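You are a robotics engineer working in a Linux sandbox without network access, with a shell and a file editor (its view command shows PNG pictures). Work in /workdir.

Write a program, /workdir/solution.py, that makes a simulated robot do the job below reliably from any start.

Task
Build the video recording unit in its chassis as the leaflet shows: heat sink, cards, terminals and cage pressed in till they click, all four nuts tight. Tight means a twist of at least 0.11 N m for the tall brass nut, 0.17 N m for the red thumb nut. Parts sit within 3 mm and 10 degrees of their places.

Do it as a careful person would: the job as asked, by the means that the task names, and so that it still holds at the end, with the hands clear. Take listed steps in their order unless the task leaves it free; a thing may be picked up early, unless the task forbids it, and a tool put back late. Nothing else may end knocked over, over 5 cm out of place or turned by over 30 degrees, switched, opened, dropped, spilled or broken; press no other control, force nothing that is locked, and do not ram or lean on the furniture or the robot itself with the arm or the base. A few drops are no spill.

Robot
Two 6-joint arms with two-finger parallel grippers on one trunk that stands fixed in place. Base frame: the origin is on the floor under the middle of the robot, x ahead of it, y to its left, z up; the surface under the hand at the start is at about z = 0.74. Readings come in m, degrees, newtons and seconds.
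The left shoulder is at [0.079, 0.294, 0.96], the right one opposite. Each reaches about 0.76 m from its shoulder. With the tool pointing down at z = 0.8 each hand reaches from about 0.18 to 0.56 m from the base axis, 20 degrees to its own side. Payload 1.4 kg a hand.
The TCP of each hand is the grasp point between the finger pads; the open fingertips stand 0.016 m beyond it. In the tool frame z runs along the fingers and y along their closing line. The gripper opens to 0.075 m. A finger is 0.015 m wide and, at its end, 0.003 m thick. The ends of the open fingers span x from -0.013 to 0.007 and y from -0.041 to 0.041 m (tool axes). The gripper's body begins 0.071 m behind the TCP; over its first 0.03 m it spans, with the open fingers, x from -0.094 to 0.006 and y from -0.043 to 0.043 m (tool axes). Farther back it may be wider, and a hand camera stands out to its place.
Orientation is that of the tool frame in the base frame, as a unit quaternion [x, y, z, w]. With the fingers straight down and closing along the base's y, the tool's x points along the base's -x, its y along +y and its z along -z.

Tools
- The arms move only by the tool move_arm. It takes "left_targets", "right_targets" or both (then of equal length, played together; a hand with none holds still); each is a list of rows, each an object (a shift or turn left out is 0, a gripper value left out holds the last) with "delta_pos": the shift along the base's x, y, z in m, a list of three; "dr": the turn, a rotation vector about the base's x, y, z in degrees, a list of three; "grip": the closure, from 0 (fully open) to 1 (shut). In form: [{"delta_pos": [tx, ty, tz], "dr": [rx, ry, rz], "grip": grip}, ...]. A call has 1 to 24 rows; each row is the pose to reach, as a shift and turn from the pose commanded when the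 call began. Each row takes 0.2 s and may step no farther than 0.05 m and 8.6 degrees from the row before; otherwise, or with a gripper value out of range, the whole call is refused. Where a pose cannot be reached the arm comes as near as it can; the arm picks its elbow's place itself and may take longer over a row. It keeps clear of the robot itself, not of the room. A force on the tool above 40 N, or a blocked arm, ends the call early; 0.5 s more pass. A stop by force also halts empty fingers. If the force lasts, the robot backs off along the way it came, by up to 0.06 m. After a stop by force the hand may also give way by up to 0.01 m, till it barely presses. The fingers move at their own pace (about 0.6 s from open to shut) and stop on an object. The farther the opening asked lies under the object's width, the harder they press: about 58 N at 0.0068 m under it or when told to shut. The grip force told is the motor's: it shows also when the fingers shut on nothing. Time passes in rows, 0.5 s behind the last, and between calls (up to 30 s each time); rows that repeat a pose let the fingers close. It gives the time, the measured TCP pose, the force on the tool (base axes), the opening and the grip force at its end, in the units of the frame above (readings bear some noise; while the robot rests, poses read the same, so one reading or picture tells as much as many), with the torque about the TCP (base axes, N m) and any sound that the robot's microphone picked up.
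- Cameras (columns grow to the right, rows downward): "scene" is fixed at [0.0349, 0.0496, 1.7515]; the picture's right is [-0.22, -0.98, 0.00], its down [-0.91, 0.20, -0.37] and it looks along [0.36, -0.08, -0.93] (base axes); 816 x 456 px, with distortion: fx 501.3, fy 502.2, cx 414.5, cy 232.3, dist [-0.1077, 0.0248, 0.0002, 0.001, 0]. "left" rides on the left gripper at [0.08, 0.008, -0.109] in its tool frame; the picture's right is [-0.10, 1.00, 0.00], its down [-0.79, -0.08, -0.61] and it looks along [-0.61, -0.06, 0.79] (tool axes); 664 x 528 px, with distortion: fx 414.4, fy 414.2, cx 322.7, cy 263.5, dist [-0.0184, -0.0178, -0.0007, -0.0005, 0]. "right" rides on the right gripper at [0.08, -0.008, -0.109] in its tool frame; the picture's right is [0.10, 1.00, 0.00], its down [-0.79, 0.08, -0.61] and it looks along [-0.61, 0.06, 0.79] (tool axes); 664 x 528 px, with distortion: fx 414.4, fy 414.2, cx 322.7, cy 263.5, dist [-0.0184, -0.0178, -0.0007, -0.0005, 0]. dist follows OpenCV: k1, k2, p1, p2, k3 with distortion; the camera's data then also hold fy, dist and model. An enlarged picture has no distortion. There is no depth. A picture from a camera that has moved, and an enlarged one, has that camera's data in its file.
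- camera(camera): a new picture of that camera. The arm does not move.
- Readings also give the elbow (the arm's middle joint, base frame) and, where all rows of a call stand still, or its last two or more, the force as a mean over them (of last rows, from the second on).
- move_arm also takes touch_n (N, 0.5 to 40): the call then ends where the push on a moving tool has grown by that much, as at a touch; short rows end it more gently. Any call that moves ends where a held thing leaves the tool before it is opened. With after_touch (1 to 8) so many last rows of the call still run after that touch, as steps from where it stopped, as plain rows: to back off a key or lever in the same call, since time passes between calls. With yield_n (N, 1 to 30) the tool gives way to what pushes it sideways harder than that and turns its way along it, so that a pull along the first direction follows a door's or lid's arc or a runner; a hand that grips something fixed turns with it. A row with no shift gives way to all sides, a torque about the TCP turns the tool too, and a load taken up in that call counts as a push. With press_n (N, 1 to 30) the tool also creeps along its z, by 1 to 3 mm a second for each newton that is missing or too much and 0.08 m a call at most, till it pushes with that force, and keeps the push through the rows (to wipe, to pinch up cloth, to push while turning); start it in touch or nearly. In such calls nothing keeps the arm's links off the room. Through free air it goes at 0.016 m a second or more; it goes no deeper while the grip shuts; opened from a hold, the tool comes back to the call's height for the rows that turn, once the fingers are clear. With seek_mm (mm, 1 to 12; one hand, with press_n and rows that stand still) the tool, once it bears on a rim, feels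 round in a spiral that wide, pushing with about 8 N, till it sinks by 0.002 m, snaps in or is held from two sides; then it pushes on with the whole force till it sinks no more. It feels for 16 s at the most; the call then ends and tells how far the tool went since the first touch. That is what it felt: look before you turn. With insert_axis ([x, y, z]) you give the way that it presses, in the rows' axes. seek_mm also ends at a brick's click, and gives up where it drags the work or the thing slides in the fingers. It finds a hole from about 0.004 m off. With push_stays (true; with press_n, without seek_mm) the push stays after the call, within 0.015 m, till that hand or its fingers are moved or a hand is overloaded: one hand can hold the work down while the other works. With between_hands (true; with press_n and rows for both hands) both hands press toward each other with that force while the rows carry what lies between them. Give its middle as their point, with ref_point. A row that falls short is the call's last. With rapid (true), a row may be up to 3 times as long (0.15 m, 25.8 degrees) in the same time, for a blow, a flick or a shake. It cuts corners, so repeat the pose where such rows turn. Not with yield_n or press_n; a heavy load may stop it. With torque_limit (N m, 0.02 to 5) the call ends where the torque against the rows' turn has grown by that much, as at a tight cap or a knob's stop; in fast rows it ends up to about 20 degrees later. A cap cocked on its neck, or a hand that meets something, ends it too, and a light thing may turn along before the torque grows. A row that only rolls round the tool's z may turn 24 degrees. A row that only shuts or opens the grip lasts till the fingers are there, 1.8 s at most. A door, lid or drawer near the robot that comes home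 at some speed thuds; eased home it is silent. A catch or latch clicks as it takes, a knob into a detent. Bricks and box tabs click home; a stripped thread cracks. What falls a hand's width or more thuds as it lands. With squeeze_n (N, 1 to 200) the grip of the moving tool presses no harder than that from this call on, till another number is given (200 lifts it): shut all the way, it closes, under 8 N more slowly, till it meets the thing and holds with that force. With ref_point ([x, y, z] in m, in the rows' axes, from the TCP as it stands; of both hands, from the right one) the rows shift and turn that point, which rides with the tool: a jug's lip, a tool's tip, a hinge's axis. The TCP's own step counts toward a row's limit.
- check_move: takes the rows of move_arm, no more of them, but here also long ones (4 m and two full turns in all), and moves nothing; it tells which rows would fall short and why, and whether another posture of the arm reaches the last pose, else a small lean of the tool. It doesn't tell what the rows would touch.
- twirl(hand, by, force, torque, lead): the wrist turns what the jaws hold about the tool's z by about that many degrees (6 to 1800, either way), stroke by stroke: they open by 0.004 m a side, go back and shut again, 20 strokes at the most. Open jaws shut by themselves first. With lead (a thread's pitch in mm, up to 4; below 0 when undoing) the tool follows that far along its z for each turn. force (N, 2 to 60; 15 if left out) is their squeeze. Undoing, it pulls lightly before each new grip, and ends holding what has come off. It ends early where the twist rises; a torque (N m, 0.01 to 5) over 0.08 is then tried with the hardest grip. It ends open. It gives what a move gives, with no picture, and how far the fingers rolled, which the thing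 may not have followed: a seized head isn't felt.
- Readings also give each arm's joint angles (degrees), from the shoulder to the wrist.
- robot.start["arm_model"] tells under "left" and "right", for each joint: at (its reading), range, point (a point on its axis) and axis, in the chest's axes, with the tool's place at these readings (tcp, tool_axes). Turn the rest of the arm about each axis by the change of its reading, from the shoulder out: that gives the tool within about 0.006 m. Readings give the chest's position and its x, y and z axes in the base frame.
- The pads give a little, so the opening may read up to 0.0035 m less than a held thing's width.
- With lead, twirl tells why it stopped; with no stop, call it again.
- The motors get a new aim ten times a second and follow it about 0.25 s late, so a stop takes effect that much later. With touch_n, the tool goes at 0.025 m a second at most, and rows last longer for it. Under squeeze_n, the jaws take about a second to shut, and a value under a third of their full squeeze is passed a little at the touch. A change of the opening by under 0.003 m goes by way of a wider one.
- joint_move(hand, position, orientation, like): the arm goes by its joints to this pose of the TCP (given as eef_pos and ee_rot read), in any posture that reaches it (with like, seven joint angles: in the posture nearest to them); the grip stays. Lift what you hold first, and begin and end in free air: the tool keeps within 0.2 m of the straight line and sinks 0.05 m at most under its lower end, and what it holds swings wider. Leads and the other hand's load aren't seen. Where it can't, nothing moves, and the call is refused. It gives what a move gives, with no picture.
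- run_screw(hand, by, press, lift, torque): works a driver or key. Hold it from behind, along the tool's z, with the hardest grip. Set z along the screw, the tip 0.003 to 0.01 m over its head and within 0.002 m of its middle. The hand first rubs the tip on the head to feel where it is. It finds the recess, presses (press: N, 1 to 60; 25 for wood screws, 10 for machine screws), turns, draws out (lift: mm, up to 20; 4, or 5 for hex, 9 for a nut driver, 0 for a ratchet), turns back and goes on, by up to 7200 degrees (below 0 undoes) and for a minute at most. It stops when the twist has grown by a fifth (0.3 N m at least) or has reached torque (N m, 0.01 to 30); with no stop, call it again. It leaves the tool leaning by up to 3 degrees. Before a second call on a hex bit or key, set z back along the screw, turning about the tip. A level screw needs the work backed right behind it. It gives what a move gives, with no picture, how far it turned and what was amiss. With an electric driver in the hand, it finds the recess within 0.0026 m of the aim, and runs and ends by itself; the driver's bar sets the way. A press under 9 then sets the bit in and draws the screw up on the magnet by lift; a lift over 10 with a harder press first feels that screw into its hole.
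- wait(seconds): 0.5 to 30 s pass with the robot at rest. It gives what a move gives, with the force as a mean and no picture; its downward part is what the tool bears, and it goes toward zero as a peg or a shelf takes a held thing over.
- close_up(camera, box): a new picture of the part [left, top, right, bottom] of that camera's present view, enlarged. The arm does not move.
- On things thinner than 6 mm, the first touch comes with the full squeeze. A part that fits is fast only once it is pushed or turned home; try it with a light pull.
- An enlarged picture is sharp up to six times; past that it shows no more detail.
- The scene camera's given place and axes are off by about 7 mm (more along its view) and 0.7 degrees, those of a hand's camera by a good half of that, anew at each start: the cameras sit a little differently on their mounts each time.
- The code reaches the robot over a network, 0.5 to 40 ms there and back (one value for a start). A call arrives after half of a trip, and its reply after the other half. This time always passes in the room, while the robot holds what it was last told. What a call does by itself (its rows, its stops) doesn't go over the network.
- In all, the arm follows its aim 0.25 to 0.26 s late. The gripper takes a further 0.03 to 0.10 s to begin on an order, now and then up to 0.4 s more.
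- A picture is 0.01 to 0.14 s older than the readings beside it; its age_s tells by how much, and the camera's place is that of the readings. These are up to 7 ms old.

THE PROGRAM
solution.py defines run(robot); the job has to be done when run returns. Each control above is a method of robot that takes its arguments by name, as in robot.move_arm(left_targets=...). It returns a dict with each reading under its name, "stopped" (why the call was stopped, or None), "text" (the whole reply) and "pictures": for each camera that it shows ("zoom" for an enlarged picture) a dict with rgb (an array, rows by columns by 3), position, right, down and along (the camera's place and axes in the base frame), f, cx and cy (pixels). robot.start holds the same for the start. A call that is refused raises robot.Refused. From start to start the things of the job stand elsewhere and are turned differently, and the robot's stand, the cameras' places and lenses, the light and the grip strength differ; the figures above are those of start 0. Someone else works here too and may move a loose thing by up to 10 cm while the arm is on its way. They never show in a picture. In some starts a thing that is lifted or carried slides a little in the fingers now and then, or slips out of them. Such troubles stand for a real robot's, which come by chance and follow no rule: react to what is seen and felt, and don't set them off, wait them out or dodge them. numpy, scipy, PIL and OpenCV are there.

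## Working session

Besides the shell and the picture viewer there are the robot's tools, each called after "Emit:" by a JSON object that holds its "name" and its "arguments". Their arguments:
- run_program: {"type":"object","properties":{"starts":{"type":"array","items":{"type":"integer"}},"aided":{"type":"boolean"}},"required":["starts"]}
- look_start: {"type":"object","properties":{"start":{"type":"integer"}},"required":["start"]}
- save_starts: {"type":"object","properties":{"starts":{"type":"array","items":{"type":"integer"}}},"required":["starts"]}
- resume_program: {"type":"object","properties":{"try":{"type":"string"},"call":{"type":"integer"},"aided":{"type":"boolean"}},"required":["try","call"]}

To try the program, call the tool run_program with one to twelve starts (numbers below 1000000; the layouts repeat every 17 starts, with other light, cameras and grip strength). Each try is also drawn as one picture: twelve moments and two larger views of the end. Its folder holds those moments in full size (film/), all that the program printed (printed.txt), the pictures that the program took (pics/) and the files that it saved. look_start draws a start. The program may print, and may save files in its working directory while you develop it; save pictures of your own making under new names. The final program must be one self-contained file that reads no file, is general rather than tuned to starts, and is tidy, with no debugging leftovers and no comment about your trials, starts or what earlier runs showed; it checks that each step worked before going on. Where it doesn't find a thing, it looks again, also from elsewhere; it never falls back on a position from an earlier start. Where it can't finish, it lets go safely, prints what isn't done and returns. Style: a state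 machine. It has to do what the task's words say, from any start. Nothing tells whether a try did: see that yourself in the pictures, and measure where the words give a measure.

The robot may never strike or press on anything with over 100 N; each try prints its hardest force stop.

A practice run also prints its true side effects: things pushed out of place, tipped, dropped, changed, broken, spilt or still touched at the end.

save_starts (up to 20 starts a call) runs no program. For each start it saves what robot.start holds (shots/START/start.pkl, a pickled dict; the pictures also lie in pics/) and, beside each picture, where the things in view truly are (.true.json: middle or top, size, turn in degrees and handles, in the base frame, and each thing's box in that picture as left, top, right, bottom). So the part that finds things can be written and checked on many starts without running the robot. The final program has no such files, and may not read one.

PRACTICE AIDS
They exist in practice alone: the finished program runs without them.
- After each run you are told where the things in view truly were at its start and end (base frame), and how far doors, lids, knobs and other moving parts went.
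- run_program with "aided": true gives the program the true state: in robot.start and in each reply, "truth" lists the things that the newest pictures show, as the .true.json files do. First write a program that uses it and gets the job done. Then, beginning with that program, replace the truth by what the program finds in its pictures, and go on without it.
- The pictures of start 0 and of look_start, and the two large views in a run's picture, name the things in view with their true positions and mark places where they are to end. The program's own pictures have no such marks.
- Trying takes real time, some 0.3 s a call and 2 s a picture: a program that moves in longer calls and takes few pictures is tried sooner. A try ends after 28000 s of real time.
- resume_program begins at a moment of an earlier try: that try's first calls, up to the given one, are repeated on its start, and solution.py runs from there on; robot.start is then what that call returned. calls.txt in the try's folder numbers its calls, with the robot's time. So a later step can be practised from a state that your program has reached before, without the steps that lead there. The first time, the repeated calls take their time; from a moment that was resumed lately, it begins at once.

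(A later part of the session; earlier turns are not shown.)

```bash
cd /workdir; cat src/j_bench.py; cat src/i_search.py
```

```text
# ------------------------------------------------------------------------------------------- what lies where

# For each kind of part: how many there are, the colours that give it away and the least area (mm^2) of each.
SIGNS = {"lid": (1, {"black": 6000}), "board": (1, {"pcb": 1500}), "cage": (1, {"teal": 1500}),
         "disk": (2, {"label": 2000}), "filter": (1, {"blue": 100}), "memory card": (1, {"blue": 150}),
         "power card": (1, {"red": 40, "yellow": 40}), "fan": (1, {"black": 200}), "heat sink": (1, {"steel": 150}),
         "coin cell": (1, {"steel": 50}), "terminal": (2, {"green": 60}), "brass nut": (2, {"brass": 60}),
         "red nut": (2, {"red": 100})}
KEPT_IN = {"disk a": "disk", "disk b": "disk", "filter": "filter", "memory card": "memory card", "coin cell": "coin cell"}
FIELD_CELL = 2.5
FIELD = np.stack(np.meshgrid(np.arange(-315, 150, FIELD_CELL), np.arange(-365, 430, FIELD_CELL), [0], indexing="ij"), -1)[:, :, 0]
CELLS_SEARCHED = FIELD[4::6, 4::6].reshape(-1, 3)
FOG = Model([box((-330, 140), (-380, 430), (0, 92), "fog")])
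OFF_TABLE = Model([box((-900, TABLE_FRONT - 3), (-900, 900), (TABLE_Z - 2, TABLE_Z), "floor")])


class Thing:
    """A part, its pose in the world (in the tool's frame while it is held) and the eye that found it there.
    A part that is aloft may lie on other things, so that it takes two pictures to tell its height."""

    def __init__(self, kind, T, eye=None, aloft=False):
        self.kind, self.T, self.eye, self.aloft = kind, T, eye, aloft
        self.seated, self.located, self.doubts = False, False, 0

    @property
    def model(self):
        return MODELS[self.kind]

    @property
    def middle(self):
        return apply(self.T, self.model.middle)


def silhouettes(view, covers):
    """The pixels that these models take up."""
    mask = np.zeros(view.size[::-1], np.uint8)
    for model, T in covers:
        local = inv(view.T) @ T
        for solid in model.solids:
            q = apply(local, solid.corners)
            front, behind = q[q[:, 2] > 15], q[q[:, 2] <= 15]
            if len(front):
                a, b = np.repeat(front, len(behind), 0), np.tile(behind, (len(front), 1))
                q = np.vstack([front, a + (b - a) * (a[:, 2:] - 15) / (a[:, 2:] - b[:, 2:])])
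                cv2.fillConvexPoly(mask, cv2.convexHull((view.centre + view.f * q[:, :2] / q[:, 2:]).astype(np.int32)), 1)
    return cv2.dilate(mask, np.ones((7, 7))) > 0


def on_field(view, image, z):
    """A picture's values at the cells of the field, taken at that height; 0 outside the picture."""
    return cv2.remap(np.float32(image), np.float32(view.pixels(FIELD + z * Z)), None, cv2.INTER_LINEAR)


def leads(kind, view, odds, free, base=0.0, apart=1.7):
    """The places where the colours of a kind of part show, the likeliest first, so many of its radii apart."""
    model = MODELS[kind]
    z = base + min(model.high[2] / 2, 8 if model.radius < 60 else 40)
    size = int(1.3 * model.radius / FIELD_CELL) | 1
    strength = np.min([cv2.boxFilter(on_field(view, np.clip(2.5 * odds[..., COLOURS.index(colour)] - 0.75, 0, 1) * free, z),
                                     -1, (size, size), normalize=False) * FIELD_CELL ** 2 / area
                       for colour, area in SIGNS[kind][1].items()], 0)
    strength = cv2.blur(strength, (size // 2 | 1,) * 2)
    places = []
    while strength.max() > 1 and len(places) < 150:
        place = FIELD[np.unravel_index(strength.argmax(), strength.shape)]
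        places.append(place + z * Z)
        strength[np.linalg.norm(FIELD - place, axis=2) < apart * model.radius] = 0
    return places


def around(place, radius):
    return place + radius * np.vstack([np.eye(3), -np.eye(3)])


def overlap(a, b):
    """Whether one part, as the eye that found it saw it, lies mostly within the outline of another."""
    return a.eye is not None and b.model.hides(apply(inv(b.T), a.eye), apply(inv(b.T) @ a.T, a.model.skin), 4).mean() > 0.7


class Bench:
    """The parts that are known to lie on the table or to sit in the unit."""

    def __init__(self, kit):
        self.place_trunk(kit, kit)
        self.things = [Thing(kind, pose((*HOLDERS[holder][0], 0))) for holder, kind in KEPT_IN.items()]
        self.looks, self.misses = [], []

    def place_trunk(self, *kits):
        """Goes by the mean of what the two arms take for the kit's pose."""
        self.trunk, self.cache = inv(blend(*kits, 0.5)), {}

    def loose(self, kind):
        return [thing for thing in self.things if thing.kind == kind and not thing.seated]

    def missing(self, kind):
        return SIGNS[kind][0] - sum(thing.kind == kind for thing in self.things)

    def forget(self, thing):
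        """A part is gone from its place, so what earlier pictures covered counts no more."""
        self.things, self.looks = [other for other in self.things if other is not thing], []

    def remembered(self, name, things, make):
        key = [(thing.kind, thing.T.tobytes()) for thing in things]
        if self.cache.get(name, [None])[0] != key:
            self.cache.pop(name, None)
            self.cache[name] = key, make([(thing.model, thing.T) for thing in things])
        return self.cache[name][1]

    def relief(self, but=None):
        return self.remembered(("relief", but is None), [thing for thing in self.things if thing is not but],
                               lambda models: Relief([*models, (TRUNK, self.trunk)]))

    def fog(self):
        """The relief to keep to while parts may lie anywhere."""
        return self.remembered("fog", [thing for thing in self.things if thing.seated],
                               lambda models: Relief([*models, (FOG, HERE), (TRUNK, self.trunk)]))

    def unit(self):
        """The mat and the chassis with what has been built in."""
        def joined(models):
            return Model(KIT.solids + [solid.moved(T) for model, T in models for solid in model.solids],
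                         [apply(T, mark) for model, T in models for mark in model.marks], 2.0)

        return self.remembered("unit", [thing for thing in self.things if thing.seated], joined)

    def covers(self, eye, place, radius, but=None):
        """The pieces of things that may stand between the eye and a ball."""
        covers = []
        for model, T in [(FIXTURES, HERE), *self.solid_things(but)]:
            middles, way = apply(T, model.balls[0]) - eye, place - eye
            share = np.clip(middles @ way / (way @ way), 0, 1)
            near = np.linalg.norm(middles - np.outer(share, way), axis=1) < model.balls[1] + radius * share + 3
            if near.any():
                covers.append((Model([solid for solid, keep in zip(model.solids, near) if keep], halo=0.4), T))
        return covers

    def look(self, arm, points=None):
        """A picture, enlarged to some points if any are given, with its pose corrected by the fixed things in sight."""
        view = arm.picture()
        views = [view] if points is None else [view, arm.picture(points)]
        score = register(arm, views, [(thing.model, thing.T) for thing in self.things if not thing.seated], self.unit())
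        if score and len(arm.whites) < 5:
            plain = ~silhouettes(view, [*arm.cover(), (FIXTURES, HERE), *self.solid_things()])
            plain = (on_field(view, plain, 0) > 0.99) & (ground(FIELD) == 0)
            if plain.sum() > 1500:
                arm.whites.append(np.median(shades(on_field(view, view.rgb, 0)[plain]), 0))
        return views[-1], score

    def solid_things(self, but=None):
        return [(CHASSIS, HERE), (SURROUNDINGS, HERE), (TRUNK_SEEN, self.trunk)] + [
            (thing.model, thing.T) for thing in self.things if thing is not but]

    def base(self, place, radius, but=None):
        """The height of what a part at this place would lie on, if that is not the mat or the table."""
        heights = self.relief(but).height(ring(place, 0.5 * radius))
        return float(np.median(heights)) if np.median(heights) > 2 else TABLE_Z

    def identify(self, arm, view, kind, place, known=None, base=TABLE_Z):
        """The best fit of a part near a place."""
        model = MODELS[kind]
        covers = arm.cover() + self.covers(view.T[:3, 3], place, 1.5 * model.radius, known)
        if known and known.located:
            found = confirmed(model, view, known.T, covers, arm.white)
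        else:
            found = recognise(kind, view, place, covers, arm.white, known and known.T, base)
        if kind == "lid":
            found.T = right_way_round(found.T, [view], [covers])
        snap(f"{kind} {found.score:.2f} c{found.colour:.2f} s{found.shown:.2f}", view, [(model, found.T)], covers)  #d
        return found

    def triangulate(self, thing, views, whites, hands):
        """The best fit of a part to two pictures from different sides, at whatever height it lies."""
        model, starts = thing.model, [thing.T]
        covers = [self.covers(view.T[:3, 3], thing.middle, 1.5 * model.radius, thing) for view in views]
        for k, view in enumerate(views):
            T = recognise(thing.kind, view, thing.middle, covers[k], whites[k], None, self.base(thing.middle, model.radius, thing)).T
            way = unit(apply(T, model.middle) - view.T[:3, 3])
            poses = [shifted(T, d * way) for d in np.arange(-21, 22, 1.5)]
            starts += [T for _, T in slide(model, views[1 - k], poses, 1.2, 0.6, covers[1 - k])[:1]]
        fits = [fit(model, views, T, trust(8, 10), blurs_for(model), covers[0] + covers[1]) for T in starts]
        best = max(fits, key=lambda found: found.score + 0.03 * (found is fits[0]))
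        if thing.kind == "lid":
            best.T = right_way_round(best.T, views, [hand + others for hand, others in zip(hands, covers)])
        for k, view in enumerate(views):  #d
            snap(f"two views {best.score:.2f}", view, [(model, best.T)], covers[k])  #d
        return max((judged(model, copy.copy(best), *each) for each in zip(views, covers, whites)), key=lambda found: found.colour)

    def rummage(self, arm, view, kind, near):
        """Seeks a lost part on top of the unit, the holders and the other parts. Tells whether it was found."""
        radius = MODELS[kind].radius
        alike = [thing for thing in self.things if thing.kind == kind]
        taken = silhouettes(view, [*arm.cover(), (OFF_TABLE, HERE), (SURROUNDINGS, HERE), (TRUNK_SEEN, self.trunk)]
                            + [(thing.model, thing.T) for thing in alike])
        level = max(self.base(near, 60), 0)
        places = leads(kind, view, colour_odds(view.smooth(), arm.white), ~taken, level, 1.0)
        for place in sorted(places, key=lambda place: np.linalg.norm((place - near)[:2]))[:24]:
            if in_picture(arm, arm.T[None], around(place, 0.5 * radius)).mean() > 0.6:
                base = self.base(place, radius)
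                found = self.identify(arm, arm.picture(around(place, 1.5 * radius + 6)), kind, place, base=base)
                thing = Thing(kind, found.T, view.T[:3, 3], True)
                debug(f"  rummage {kind} at {place.round()}: {found.score:.2f} c{found.colour:.2f} s{found.shown:.2f}")  #d
                if convincing(found) and not self.refuted(thing) and not any(overlap(thing, other) for other in alike):
                    self.things.append(thing)
                    return True
        return False

    def buried(self, thing, T):
        """Whether a part at T would lie largely inside other things or the ground."""
        points = apply(T, thing.model.skin)
        return (points[:, 2] < self.relief(thing).height(points) - 2.5).mean() > 0.27

    def refuted(self, thing):
        """Whether such a part cannot lie there, or a closer look has shown twice that it does not."""
        missed = sum(kind == thing.kind and np.linalg.norm(place - thing.middle) < 10 for kind, place in self.misses)
        return missed > 1 or thing.model.radius < 50 and self.buried(thing, thing.T)

    def examine(self, arm, view):
        """Follows up the leads to missing parts in a picture, and notes what the picture has covered."""
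        odds, zooms, open_leads = colour_odds(view.smooth(), arm.white), [], []
        taken = silhouettes(view, [*arm.cover(), (OFF_TABLE, HERE), *self.solid_things()])
        for kind in SIGNS:
            radius = MODELS[kind].radius
            for place in leads(kind, view, odds, ~taken)[:self.missing(kind) + 1] if self.missing(kind) > 0 else ():
                if self.missing(kind) == 0 or np.linalg.norm(place - view.T[:3, 3]) > 480 + radius:
                    continue
                if not in_picture(arm, arm.T[None], around(place, 0.5 * radius)).mean() > 0.6:
                    open_leads.append(place)
                    continue
                if not any(np.linalg.norm(place - spot) < 0.4 * size and 1 <= size / radius < 1.6 for spot, size, _ in zooms[-1:]):
                    zooms.append((place, radius, arm.picture(around(place, 1.5 * radius + 6))))
                found = self.identify(arm, zooms[-1][2], kind, place)
                debug(f"  lead {kind} at {place.round()}: {found.score:.2f} c{found.colour:.2f} s{found.shown:.2f}")  #d
                if convincing(found) and self.admit(Thing(kind, found.T, view.T[:3, 3])):
                    taken |= silhouettes(view, [(MODELS[kind], found.T)])
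                elif found.score > 0.5 and found.colour > 0.3:
                    open_leads.append(place)
        seen = self.in_sight(arm, arm.T[None])[0].astype(float)
        for place in open_leads:
            seen[np.linalg.norm(CELLS_SEARCHED - place, axis=1) < 25] = -1
        self.looks.append((view.T[:3, 3], seen))

    def admit(self, thing):
        """Takes a newly found part in, unless it is only a piece of a larger one."""
        if self.refuted(thing) or any(overlap(thing, other) for other in self.things if other.model.radius >= thing.model.radius):
            return False
        self.things = [other for other in self.things if other.seated or other.model.radius > thing.model.radius
                       or not overlap(other, thing)] + [thing]
        return True

    def in_sight(self, arm, poses):
        """For each tool pose: which cells the hand's camera sees from near and from above."""
        eyes, cells = (poses @ arm.mount)[:, :3, 3], CELLS_SEARCHED + 6 * Z
        way = eyes[:, None] - cells
        distance = np.linalg.norm(way, axis=2)
        seen = in_picture(arm, poses, cells) & (distance < 470) & (way[..., 2] > 0.62 * distance)
        relief = self.relief()
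        for eye, row in zip(eyes, seen):
            row[row] = relief.shows(eye, cells[row])
        return seen

    def best_vantage(self, arm, interest, rng):
        """The tool pose that shows most of the interesting cells from a new side, and how much that is."""
        interest = interest * (self.relief().height(CELLS_SEARCHED) < 16) + 1e-9
        for _, seen in self.looks:
            interest = interest * np.choose((seen + 1).astype(int), (2, 1, 0.12))
        interest = np.minimum(interest, 6)
        targets = CELLS_SEARCHED[rng.choice(len(interest), 700, p=interest / interest.sum())]
        poses = vantages(arm, targets, (240, 400), rng, 48)[:110]
        poses = poses[self.fog().room(poses, arm.shell()) > TRANSIT_ROOM]
        poses = poses[apply(inv(self.trunk), (poses @ arm.mount)[:, :3, 3])[:, 0] > 170]
        if not len(poses):
            return None, 0.0
        worth = self.in_sight(arm, poses) * interest
        eyes = (poses @ arm.mount)[:, :3, 3]
        for eye, seen in self.looks:
            alike = np.exp(-np.linalg.norm(eyes - eye, axis=1) ** 2 / 110 ** 2)
            worth *= 1 - 0.9 * np.outer(alike, seen != 0)
        gain = worth.sum(1) / (1 + np.abs(arm.readings(poses) - arm.q).max(1) / 300)
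        return poses[gain.argmax()], gain.max()

    def side_vantage(self, arm, place, radius, eyes, rng):
        """The tool pose that best shows a place from another side than the eyes did, and how good it is."""
        for farthest, slant in ((270, 45), (330, 55), (400, 64)):
            poses = vantages(arm, np.tile(place, (700, 1)), (180 + radius, farthest + 1.5 * radius), rng, slant)[:120]
            poses = poses[self.fog().room(poses, arm.shell()) > TRANSIT_ROOM]
            if len(poses) > 20:
                break
        if not len(poses):
            return None, 0.0
        points, relief = around(place, 0.7 * radius), self.relief()
        worth = in_picture(arm, poses, points).mean(1) ** 2 * 270 / farthest
        for k, eye in enumerate((poses @ arm.mount)[:, :3, 3]):
            worth[k] *= (0.1 + relief.shows(eye, points + 0.3 * radius * Z).mean()) * unit(eye - place)[2]
            worth[k] *= min([angle(eye - place, other - place) for other in eyes] + [45])
        return poses[worth.argmax()], worth.max()

# ---------------------------------------------------------------------------------------------- finding the parts

CELLS, SHIFTS, FINE, SPINS = 10, 8, 4, 24
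HALF_TURN = [np.eye(3), spin(180 * Z)]
SYMMETRIES = {"heat sink": HALF_TURN, "power card": HALF_TURN, "memory card": HALF_TURN, "filter": HALF_TURN,
              "terminal": HALF_TURN, "cage": HALF_TURN, "disk": HALF_TURN, "coin cell": HALF_TURN,
              "fan": [R @ spin(a * X) for R in HALF_TURN for a in (0, 90, 180, 270)]}
ROUND = {"brass nut": Z, "red nut": Z, "coin cell": Y}
ALWAYS_UPRIGHT = ("board", "lid")


def facing(direction):
    """A rotation whose z axis is the given direction."""
    return spin(swing(Z, direction))


def sight_lines(kind):
    """Directions from which a part looks different (its own frame)."""
    if kind in ROUND:
        return [spin(a * X) @ Z for a in range(0, 181, 12)]
    k = np.arange(170) + 0.5
    z = 1 - 2 * k / len(k)
    lines = np.c_[np.sqrt(1 - z * z)[:, None] * np.c_[np.cos(2.39996 * k), np.sin(2.39996 * k)], z]
    merit = np.array([lines @ R.T @ (0.3, 0.5, 0.8) for R in SYMMETRIES.get(kind, HALF_TURN[:1])])
    return lines[(merit[0] > merit.max(0) - 0.12) & ((z > 0.2) | (kind not in ALWAYS_UPRIGHT))]


@functools.lru_cache(3)
def templates(kind):
    """Rotations of a part relative to a camera, and for each the edges and colours that it shows, cell by cell."""
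    model, side = MODELS[kind], 2 * CELLS + 3
    cell, distance = model.radius / CELLS, max(280, 4 * model.radius)
    grid = np.array([(u, v, 0) for u in np.arange(-CELLS, CELLS, 0.7) for v in np.arange(-CELLS, CELLS, 0.7)])
    rotations, blocks = [], []
    turns = np.array([spin(a * Z) for a in np.arange(SPINS) * 360 / SPINS])
    for line in sight_lines(kind):
        R, eye = facing(-line), model.middle + distance * line
        p, t = model.outline(eye)
        keep = ~model.hides(eye, p)
        p, t = (p[keep] - model.middle) @ R, t[keep] @ R
        names = model.colours_seen(eye, model.middle + cell * grid @ R.T)
        places = np.vstack([p * distance / (distance + p[:, 2:]) / cell, grid[names != ""]])
        weights = np.r_[np.hypot(t[:, 0], t[:, 1]) * model.step / cell, np.full(len(places) - len(p), 0.49)]
        normals = np.arctan2(t[:, 0], -t[:, 1]) / np.pi + 2 * np.arange(SPINS)[:, None] / SPINS
        planes = np.c_[np.round(normals * DIRECTIONS).astype(int) % DIRECTIONS,
                       np.tile([DIRECTIONS + COLOURS.index(n) for n in names[names != ""]], (SPINS, 1))]
        u, v = np.clip(np.round(places @ turns[:, :2].transpose(0, 2, 1)).astype(int) + CELLS + 1, 0, side - 1).T
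        rows = np.broadcast_to(np.arange(SPINS)[:, None], planes.shape)
        block_ = sparse.csr_matrix((np.tile(weights, SPINS).astype(np.float32),
                                    (rows.ravel(), ((planes * side + v.T) * side + u.T).ravel())),
                                   (SPINS, (DIRECTIONS + len(COLOURS)) * side * side))
        block_.data = np.minimum(block_.data, np.where(block_.indices < DIRECTIONS * side * side, 1, 2)).astype(np.float32)
        blocks.append(block_)
        rotations.append(turns @ R.T)
    return np.vstack(rotations), sparse.vstack(blocks).tocsr()


def hidden(view, pixels, covers, depth):
    """Which pixels are outside the picture or show one of the covers nearer than depth."""
    eye, ends = view.T[:3, 3], view.T[:3, 3] + depth * view.rays(pixels)
    result = ~view.inside(pixels, 0)
    for model, T in covers:
        result |= model.hides(apply(inv(T), eye), apply(inv(T), ends), model.halo)
    return result


def rough_poses(kind, view, place, covers, white, count):
    """The poses near a place that best explain the edges and colours there, whichever way up."""
    model, eye = MODELS[kind], view.T[:3, 3]
    cell, distance, side = model.radius / CELLS, np.linalg.norm(place - eye), 2 * (CELLS + SHIFTS) + 3
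    R = view.T[:3, :3] @ facing(view.T[:3, :3].T @ (place - eye))
    patch_ = view.redrawn(R, FINE * distance / cell, FINE * side)
    J = patch_.tensor(0)
    planes = [edge_strength(J, k * np.pi / DIRECTIONS) for k in range(DIRECTIONS)]
    planes = [cv2.dilate(p, np.ones((5, 5))) for p in planes]
    planes = np.dstack([p - 0.15 - 0.5 * cv2.blur(p, (31, 31)) for p in planes] + [COLOUR_WEIGHT * colour_odds(patch_.rgb, white)])
    planes = planes.reshape(side, FINE, side, FINE, -1).mean((1, 3))
    centres = FINE * np.stack(np.meshgrid(np.arange(side), np.arange(side)), -1).reshape(-1, 2) + (FINE - 1) / 2
    pixels = view.pixels(eye + 100 * patch_.rays(centres))
    planes[hidden(view, pixels, covers, (place - eye) @ view.T[:3, 2]).reshape(side, side)] = 0
    windows = np.lib.stride_tricks.sliding_window_view(planes.transpose(2, 0, 1), (2 * SHIFTS + 1,) * 2, (1, 2))
    rotations, matrix = templates(kind)
    scores = matrix @ windows.reshape(-1, (2 * SHIFTS + 1) ** 2).astype(np.float32)
    rotations, best = R @ rotations, scores.max(1)
    lean = np.degrees(np.arccos(np.clip(np.abs(rotations[:, 2]).max(1), 0, 1)))
    merit = best - 0.004 * best.max() * np.maximum(lean - 8, 0)
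    if kind in ALWAYS_UPRIGHT:
        merit[rotations[:, 2, 2] < 0.85] = -np.inf
    poses = []
    while len(poses) < count and np.isfinite(merit.max()):
        k = merit.argmax()
        dv, du = np.divmod(scores[k].argmax(), 2 * SHIFTS + 1)
        middle = place + cell * R @ (du - SHIFTS, dv - SHIFTS, 0)
        poses.append(pose(middle - rotations[k] @ model.middle, rotations[k]))
        merit[likeness(kind, rotations, rotations[k]) < 22] = -np.inf
    return poses


def likeness(kind, rotations, R):
    """The angle between each of a stack of rotations and R, apart from turns that leave the part the same."""
    twins = np.array([R @ S for S in SYMMETRIES.get(kind, HALF_TURN[:1])])
    if kind in ROUND:
        cosines = (rotations @ ROUND[kind]) @ (twins @ ROUND[kind]).T
    else:
        cosines = (np.einsum("...ij,kij->...k", rotations, twins) - 1) / 2
    return np.degrees(np.arccos(np.clip(cosines.max(-1), -1, 1)))


def lowered(model, T, way, base):
    """The pose moved along a direction till the part touches the mat, the table or a level base."""
    for _ in range(3):
        points = apply(T, model.skin)
        T = shifted(T, -way / way[2] * np.percentile(points[:, 2] - np.maximum(ground(points), base), 1))
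    return T


def levelled(kind, T):
    """The nearest pose in which the part lies square, and the angle to it."""
    model, up = MODELS[kind], T[2, :3]
    ups = [sign * axis for axis in np.eye(3) for sign in (1, -1)]
    if kind in ROUND:
        ups = [ROUND[kind], -ROUND[kind], unit(up - (up @ ROUND[kind]) * ROUND[kind] + 1e-9 * X)]
    turn = swing(T[:3, :3] @ max(ups, key=lambda axis: axis @ up), Z)
    return turned(T, turn, apply(T, model.middle)), np.linalg.norm(turn)


def colour_match(model, T, view, covers, white):
    """The mean odds of the model's colours where it shows, and that area in squared radii and as a share."""
    eye, middle = view.T[:3, 3], apply(T, model.middle)
    steps = np.linspace(-1, 1, 41) * model.radius
    points = middle + np.stack(np.meshgrid(steps, steps, [0]), -1).reshape(-1, 3) @ facing(middle - eye).T
    names = model.colours_seen(apply(inv(T), eye), apply(inv(T), points))
    pixels = view.pixels(points[names != ""])
    shown = ~hidden(view, pixels, covers, (middle - eye) @ view.T[:3, 2])
    if shown.sum() < 10:
        return 0.0, 0.0, 0.0
    u, v = np.round(pixels[shown]).astype(int).T
    odds = colour_odds(view.smooth()[v, u][None], white)[0]
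    odds = odds[np.arange(len(u)), [COLOURS.index(n) for n in names[names != ""][shown]]]
    return float(odds.mean()), len(u) / 400, float(shown.mean())


def judged(model, found, view, covers, white):
    """Adds to a fit how well the colours agree, which share of the part shows, and a merit to compare fits by."""
    found.colour, area, found.shown = colour_match(model, found.T, view, covers, white)
    length = found.count * model.step / model.radius * max(len(model.edges()[0]) / 750, 1)
    found.merit = CELLS * (found.score - 0.3) * length + COLOUR_WEIGHT * CELLS ** 2 * found.colour * area
    return found


def blurs_for(model):
    return tuple(np.geomspace(model.radius / CELLS, max(0.22, model.radius / 150), 5))


def refined(kind, view, T, covers, white, base, near=0):
    """Fits a part that lies loose, square on the ground if the picture allows that."""
    model, eye = MODELS[kind], view.T[:3, 3]
    blurs = blurs_for(model)[near:]
    T = lowered(model, T, apply(T, model.middle) - eye, base)
    found = fit(model, [view], T, trust((10, 10, 3), 15), blurs, covers, most=250)
    square, lean = levelled(kind, found.T)
    if lean < 25:
        square = lowered(model, square, apply(square, model.middle) - eye, base)
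        prior = trust((5, 5, 3 if base > 0 else 0.5), (0.4, 0.4, 10))
        square = fit(model, [view], square, prior, blurs[2 * (lean < 4):], covers, most=250)
        found = square if square.score > found.score - 0.03 else found
    return judged(model, found, view, covers, white)


def retilted(kind, view, T, covers, white, base):
    """Fits of a part that is tilted otherwise than at T, for long parallel edges may match at a wrong tilt."""
    model, middle = MODELS[kind], apply(T, MODELS[kind].middle)
    axes, way = facing(middle - view.T[:3, 3]), middle - view.T[:3, 3]
    turns = itertools.product(range(-24, 25, 8), range(-24, 25, 8), (-5, 0, 5))
    poses = [lowered(model, turned(T, axes @ turn, middle), way, base) for turn in turns]
    return [refined(kind, view, start, covers, white, base, 2)
            for _, start in slide(model, view, poses, 0.4 * model.radius, model.radius / 30, covers)[:5]]


def confirmed(model, view, T, covers, white):
    """Fits a part closely to a pose that is already well known."""
    return judged(model, fit(model, [view], T, trust(1.5, 2), blurs_for(model)[2:], covers), view, covers, white)


def hole_sign(view, T, place, covers):
    """1 if a picture shows a hole at this place of the top of a lid at T, -1 if it shows none, 0 if it cannot tell."""
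    grid = np.stack(np.meshgrid(np.arange(-12, 13), np.arange(-12, 13), [0]), -1)[:, :, 0]
    points, radii = apply(T, grid + place), np.linalg.norm(grid, axis=2)
    pixels, depth = view.pixels(points), (points[12, 12] - view.T[:3, 3]) @ view.T[:3, 2] - 12
    unseen = hidden(view, pixels.reshape(-1, 2), [*covers, (MODELS["lid"], T)], depth).reshape(radii.shape)
    if unseen[radii < 4.5].any():
        return 0
    shade = shades(cv2.remap(view.rgb, np.float32(pixels), None, cv2.INTER_LINEAR)).mean(2)
    shade = cv2.blur(np.where(unseen, np.median(shade[~unseen]), shade), (2, 2))
    darkness = cv2.morphologyEx(shade, cv2.MORPH_BLACKHAT, np.ones((11, 11)))
    return int(darkness[radii < 4].max() > 0.3) - int(darkness[radii < 7].max() < 0.15)


def right_way_round(T, views, covers):
    """The lid's pose, turned by half if the pictures show its holes at the other end."""
    def holes(T):
        return sum(hole_sign(view, T, at(*post, LID_HEIGHT), each) for view, each in zip(views, covers) for post in POSTS)

    return max((T, T @ pose(R=HALF_TURN[1])), key=holes)


def convincing(found):
    return found.score > 0.64 and found.colour > 0.05 and found.shown > 0.55 and found.score + 0.3 * found.colour > 0.8


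def recognise(kind, view, place, covers, white, known=None, base=TABLE_Z):
    """The best fit of a part near a place. A known pose that still fits is only refined."""
    model, fits = MODELS[kind], []
    if kind == "board" and np.linalg.norm((place - RAILS)[:2]) < 45:
        base = RAILS[2]
    if known is not None:
        fits = [refined(kind, view, known, covers, white, base)]
        if fits[0].score > (0.78 if kind == "heat sink" else 0.7) and fits[0].colour > 0.05:
            return fits[0]
        best = max(fits[0], confirmed(model, view, known, covers, white), key=lambda found: found.score)
        if best.score > 0.6 and best.colour > 0.5 and gap(best.T, known, model.middle)[0] < 5:
            return best
    fits += [refined(kind, view, T, covers, white, base) for T in rough_poses(kind, view, place, covers, white, 7)]
    best = max(fits, key=lambda found: found.merit)
    for start in sorted(fits, key=lambda found: -found.merit)[:4]:
        if kind == "heat sink" and 0.3 < best.score < 0.78 and best.colour > 0.2 and best.shown > 0.5:
            best = max([best] + retilted(kind, view, start.T, covers, white, base), key=lambda found: found.merit)
    if kind == "disk" and best.T[2, 2] < -0.5:
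        best.T = turned(best.T, 180 * best.T[:3, 0], apply(best.T, model.middle))
    if kind == "lid" and known is not None and gap(best.T, known)[1] > 90:
        best.T = best.T @ pose(R=HALF_TURN[1])
    return best
```

```bash
cd /workdir; ls runs/032_start116 runs/032_start116/pics | head -20; ls runs/032_start116/pics | tail -150 | tr '\n' ' '; tail -150 runs/032_start116/calls.txt | cut -c1-150 | head -60
```

```text
runs/032_start116:
calls.txt
film
film.png
pics
printed.txt
solution.py

runs/032_start116/pics:
000_left.json
000_left.png
000_right.json
000_right.png
000_scene.json
000_scene.png
004_zoom.json
004_zoom.png
006_zoom.json
006_zoom.png
009_left.json
729_left.json 729_left.png 730_zoom.json 730_zoom.png 737_left.json 737_left.png 738_zoom.json 738_zoom.png 740_left.json 740_left.png 741_zoom.json 741_zoom.png 744_left.json 744_left.png 745_zoom.json 745_zoom.png 748_left.json 748_left.png 749_zoom.json 749_zoom.png 751_left.json 751_left.png 752_zoom.json 752_zoom.png 754_left.json 754_left.png 755_zoom.json 755_zoom.png 757_left.json 757_left.png 758_zoom.json 758_zoom.png 761_left.json 761_left.png 762_zoom.json 762_zoom.png 764_left.json 764_left.png 765_zoom.json 765_zoom.png 767_left.json 767_left.png 768_zoom.json 768_zoom.png 771_left.json 771_left.png 772_zoom.json 772_zoom.png 777_right.json 777_right.png 779_right.json 779_right.png 781_right.json 781_right.png 782_zoom.json 782_zoom.png 784_right.json 784_right.png 785_zoom.json 785_zoom.png 787_right.json 787_right.png 788_zoom.json 788_zoom.png 790_right.json 790_right.png 791_zoom.json 791_zoom.png 793_right.json 793_right.png 794_zoom.json 794_zoom.png 796_right.json 796_right.png 797_zoom.json 797_zoom.png 799_right.json 799_right.png 800_zoom.json 800_zoom.png 803_right.json 803_right.png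 804_zoom.json 804_zoom.png 806_right.json 806_right.png 807_zoom.json 807_zoom.png 809_right.json 809_right.png 810_zoom.json 810_zoom.png 812_right.json 812_right.png 813_zoom.json 813_zoom.png 815_right.json 815_right.png 816_zoom.json 816_zoom.png 818_right.json 818_right.png 819_zoom.json 819_zoom.png 822_left.json 822_left.png 823_zoom.json 823_zoom.png 825_left.json 825_left.png 828_left.json 828_left.png 829_zoom.json 829_zoom.png 831_left.json 831_left.png 832_zoom.json 832_zoom.png 834_left.json 834_left.png 835_zoom.json 835_zoom.png 837_left.json 837_left.png 838_zoom.json 838_zoom.png 840_left.json 840_left.png 841_zoom.json 841_zoom.png 844_left.json 844_left.png 845_zoom.json 845_zoom.png 849_left.json 849_left.png 850_zoom.json 850_zoom.png 852_left.json 852_left.png 853_zoom.json 853_zoom.png 856_left.json 856_left.png 857_zoom.json 857_zoom.png 860_left.json 860_left.png 861_zoom.json 861_zoom.png 654 1160.3 s move_arm
655 1161.5 s move_arm
656 1163.0 s move_arm
657 1163.9 s move_arm
658 1164.8 s move_arm
659 1166.2 s move_arm
660 1168.7 s move_arm
661 1169.8 s wait
662 1169.8 s camera
663 1169.8 s close_up
664 1171.4 s move_arm
665 1171.4 s camera
666 1171.4 s close_up
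667 1173.8 s move_arm
668 1175.2 s move_arm
669 1176.1 s move_arm
670 1177.1 s wait
671 1177.1 s camera
672 1177.2 s close_up
673 1178.5 s move_arm
674 1179.6 s wait
675 1180.5 s move_arm
676 1181.9 s move_arm
677 1182.9 s wait
678 1184.0 s move_arm
679 1184.0 s camera
680 1184.1 s close_up
681 1206.0 s move_arm
682 1206.0 s camera
683 1206.0 s close_up
684 1212.2 s move_arm
685 1213.1 s move_arm
686 1213.1 s camera
687 1213.2 s close_up
688 1228.5 s move_arm
689 1228.5 s camera
690 1228.8 s close_up
691 1245.6 s move_arm
692 1245.6 s camera
693 1245.7 s close_up
694 1249.7 s move_arm
695 1249.7 s camera
696 1249.8 s close_up
697 1268.2 s move_arm
698 1268.2 s camera
699 1268.4 s close_up
700 1272.9 s move_arm
701 1274.0 s wait
702 1274.0 s camera
703 1274.2 s close_up
704 1277.8 s move_arm
705 1277.8 s camera
706 1278.0 s close_up
707 1280.4 s move_arm
708 1280.4 s camera
709 1280.6 s close_up
710 1286.9 s move_arm
711 1287.6 s move_arm
712 1287.7 s camera
713 1288.0 s close_up
```

```bash
cd /workdir; cat dev/fs.py; python dev/fs.py 032_start116 660-772z 7 215 a; python dev/fs.py 032_start116 777-861z 7 215 b; tail -160 runs/032_start116/calls.txt | awk '{printf "%s:%s:%s ", $1,$2,$4}'
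```

```text
import sys,glob,cv2,numpy as np
run=sys.argv[1];cols=int(sys.argv[3]);w=int(sys.argv[4]);out=sys.argv[5] if len(sys.argv)>5 else 'a'
files={int(f.split('/')[-1].split('_')[0]):f for f in glob.glob(f'/workdir/runs/{run}/pics/*.png')}
ns=[]
for s in sys.argv[2].split(','):
    if '-' in s:
        kind=''
        if s[-1] in 'zc': kind=s[-1];s=s[:-1]
        a,b=map(int,s.split('-'));ns+=[n for n in sorted(files) if a<=n<=b and (kind=='' or ('zoom' in files[n])==(kind=='z'))]
    else: ns.append(int(s))
h=int(w*528/664);rows=-(-len(ns)//cols);S=np.zeros((rows*h,cols*w,3),np.uint8)
for k,n in enumerate(ns):
    im=cv2.imread(files[n]);s=min(w/im.shape[1],h/im.shape[0]);im=cv2.resize(im,None,fx=s,fy=s,interpolation=cv2.INTER_AREA)[:h,:w]
    cv2.putText(im,files[n].split('/')[-1][:-4],(3,14),0,0.5,(0,255,255),1)
    S[k//cols*h:k//cols*h+im.shape[0],k%cols*w:k%cols*w+im.shape[1]]=im
cv2.imwrite(f'/workdir/tmp/{out}.png',S)
644:1148.8:move_arm 645:1150.2:move_arm 646:1151.2:wait 647:1152.1:move_arm 648:1152.2:camera 649:1152.2:close_up 650:1157.3:move_arm 651:1158.3:wait 652:1158.3:camera 653:1158.3:close_up 654:1160.3:move_arm 655:1161.5:move_arm 656:1163.0:move_arm 657:1163.9:move_arm 658:1164.8:move_arm 659:1166.2:move_arm 660:1168.7:move_arm 661:1169.8:wait 662:1169.8:camera 663:1169.8:close_up 664:1171.4:move_arm 665:1171.4:camera 666:1171.4:close_up 667:1173.8:move_arm 668:1175.2:move_arm 669:1176.1:move_arm 670:1177.1:wait 671:1177.1:camera 672:1177.2:close_up 673:1178.5:move_arm 674:1179.6:wait 675:1180.5:move_arm 676:1181.9:move_arm 677:1182.9:wait 678:1184.0:move_arm 679:1184.0:camera 680:1184.1:close_up 681:1206.0:move_arm 682:1206.0:camera 683:1206.0:close_up 684:1212.2:move_arm 685:1213.1:move_arm 686:1213.1:camera 687:1213.2:close_up 688:1228.5:move_arm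 689:1228.5:camera 690:1228.8:close_up 691:1245.6:move_arm 692:1245.6:camera 693:1245.7:close_up 694:1249.7:move_arm 695:1249.7:camera 696:1249.8:close_up 697:1268.2:move_arm 698:1268.2:camera 699:1268.4:close_up 700:1272.9:move_arm 701:1274.0:wait 702:1274.0:camera 703:1274.2:close_up 704:1277.8:move_arm 705:1277.8:camera 706:1278.0:close_up 707:1280.4:move_arm 708:1280.4:camera 709:1280.6:close_up 710:1286.9:move_arm 711:1287.6:move_arm 712:1287.7:camera 713:1288.0:close_up 714:1295.6:move_arm 715:1296.8:move_arm 716:1301.1:move_arm 717:1301.1:camera 718:1305.0:move_arm 719:1305.0:camera 720:1309.8:move_arm 721:1309.8:camera 722:1310.1:close_up 723:1312.6:move_arm 724:1312.6:camera 725:1312.9:close_up 726:1316.6:move_arm 727:1316.6:camera 728:1316.8:close_up 729:1320.9:move_arm 730:1320.9:camera 731:1321.1:close_up 732:1336.7:move_arm 733:1336.7:camera 734:1336.7:close_up 735:1339.3:move_arm 736:1339.4:camera 737:1339.4:close_up 738:1357.2:move_arm 739:1357.2:camera 740:1357.5:close_up 741:1373.5:move_arm 742:1373.5:camera 743:1373.5:close_up 744:1377.8:move_arm 745:1377.8:camera 746:1377.8:close_up 747:1395.5:move_arm 748:1395.5:camera 749:1395.8:close_up 750:1401.6:move_arm 751:1401.6:camera 752:1401.8:close_up 753:1404.3:move_arm 754:1404.3:camera 755:1404.5:close_up 756:1409.3:move_arm 757:1409.3:camera 758:1409.6:close_up 759:1413.2:move_arm 760:1418.0:move_arm 761:1418.0:camera 762:1418.2:close_up 763:1421.3:move_arm 764:1421.4:camera 765:1423.8:move_arm 766:1424.8:wait 767:1424.8:camera 768:1425.1:close_up 769:1428.2:move_arm 770:1428.2:camera 771:1428.5:close_up 772:1431.9:move_arm 773:1431.9:camera 774:1432.2:close_up 775:1438.2:move_arm 776:1438.2:camera 777:1438.5:close_up 778:1444.5:move_arm 779:1444.5:camera 780:1444.8:close_up 781:1460.8:move_arm 782:1460.9:camera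 783:1460.9:close_up 784:1466.6:move_arm 785:1467.7:move_arm 786:1468.7:wait 787:1468.7:camera 788:1468.8:close_up 789:1485.8:move_arm 790:1485.8:camera 791:1486.0:close_up 792:1502.7:move_arm 793:1503.7:wait 794:1503.7:camera 795:1503.7:close_up 796:1509.7:move_arm 797:1511.2:move_arm 798:1511.2:camera 799:1511.3:close_up 800:1529.0:move_arm 801:1530.0:wait 802:1530.8:move_arm 803:1535.5:move_arm 
```

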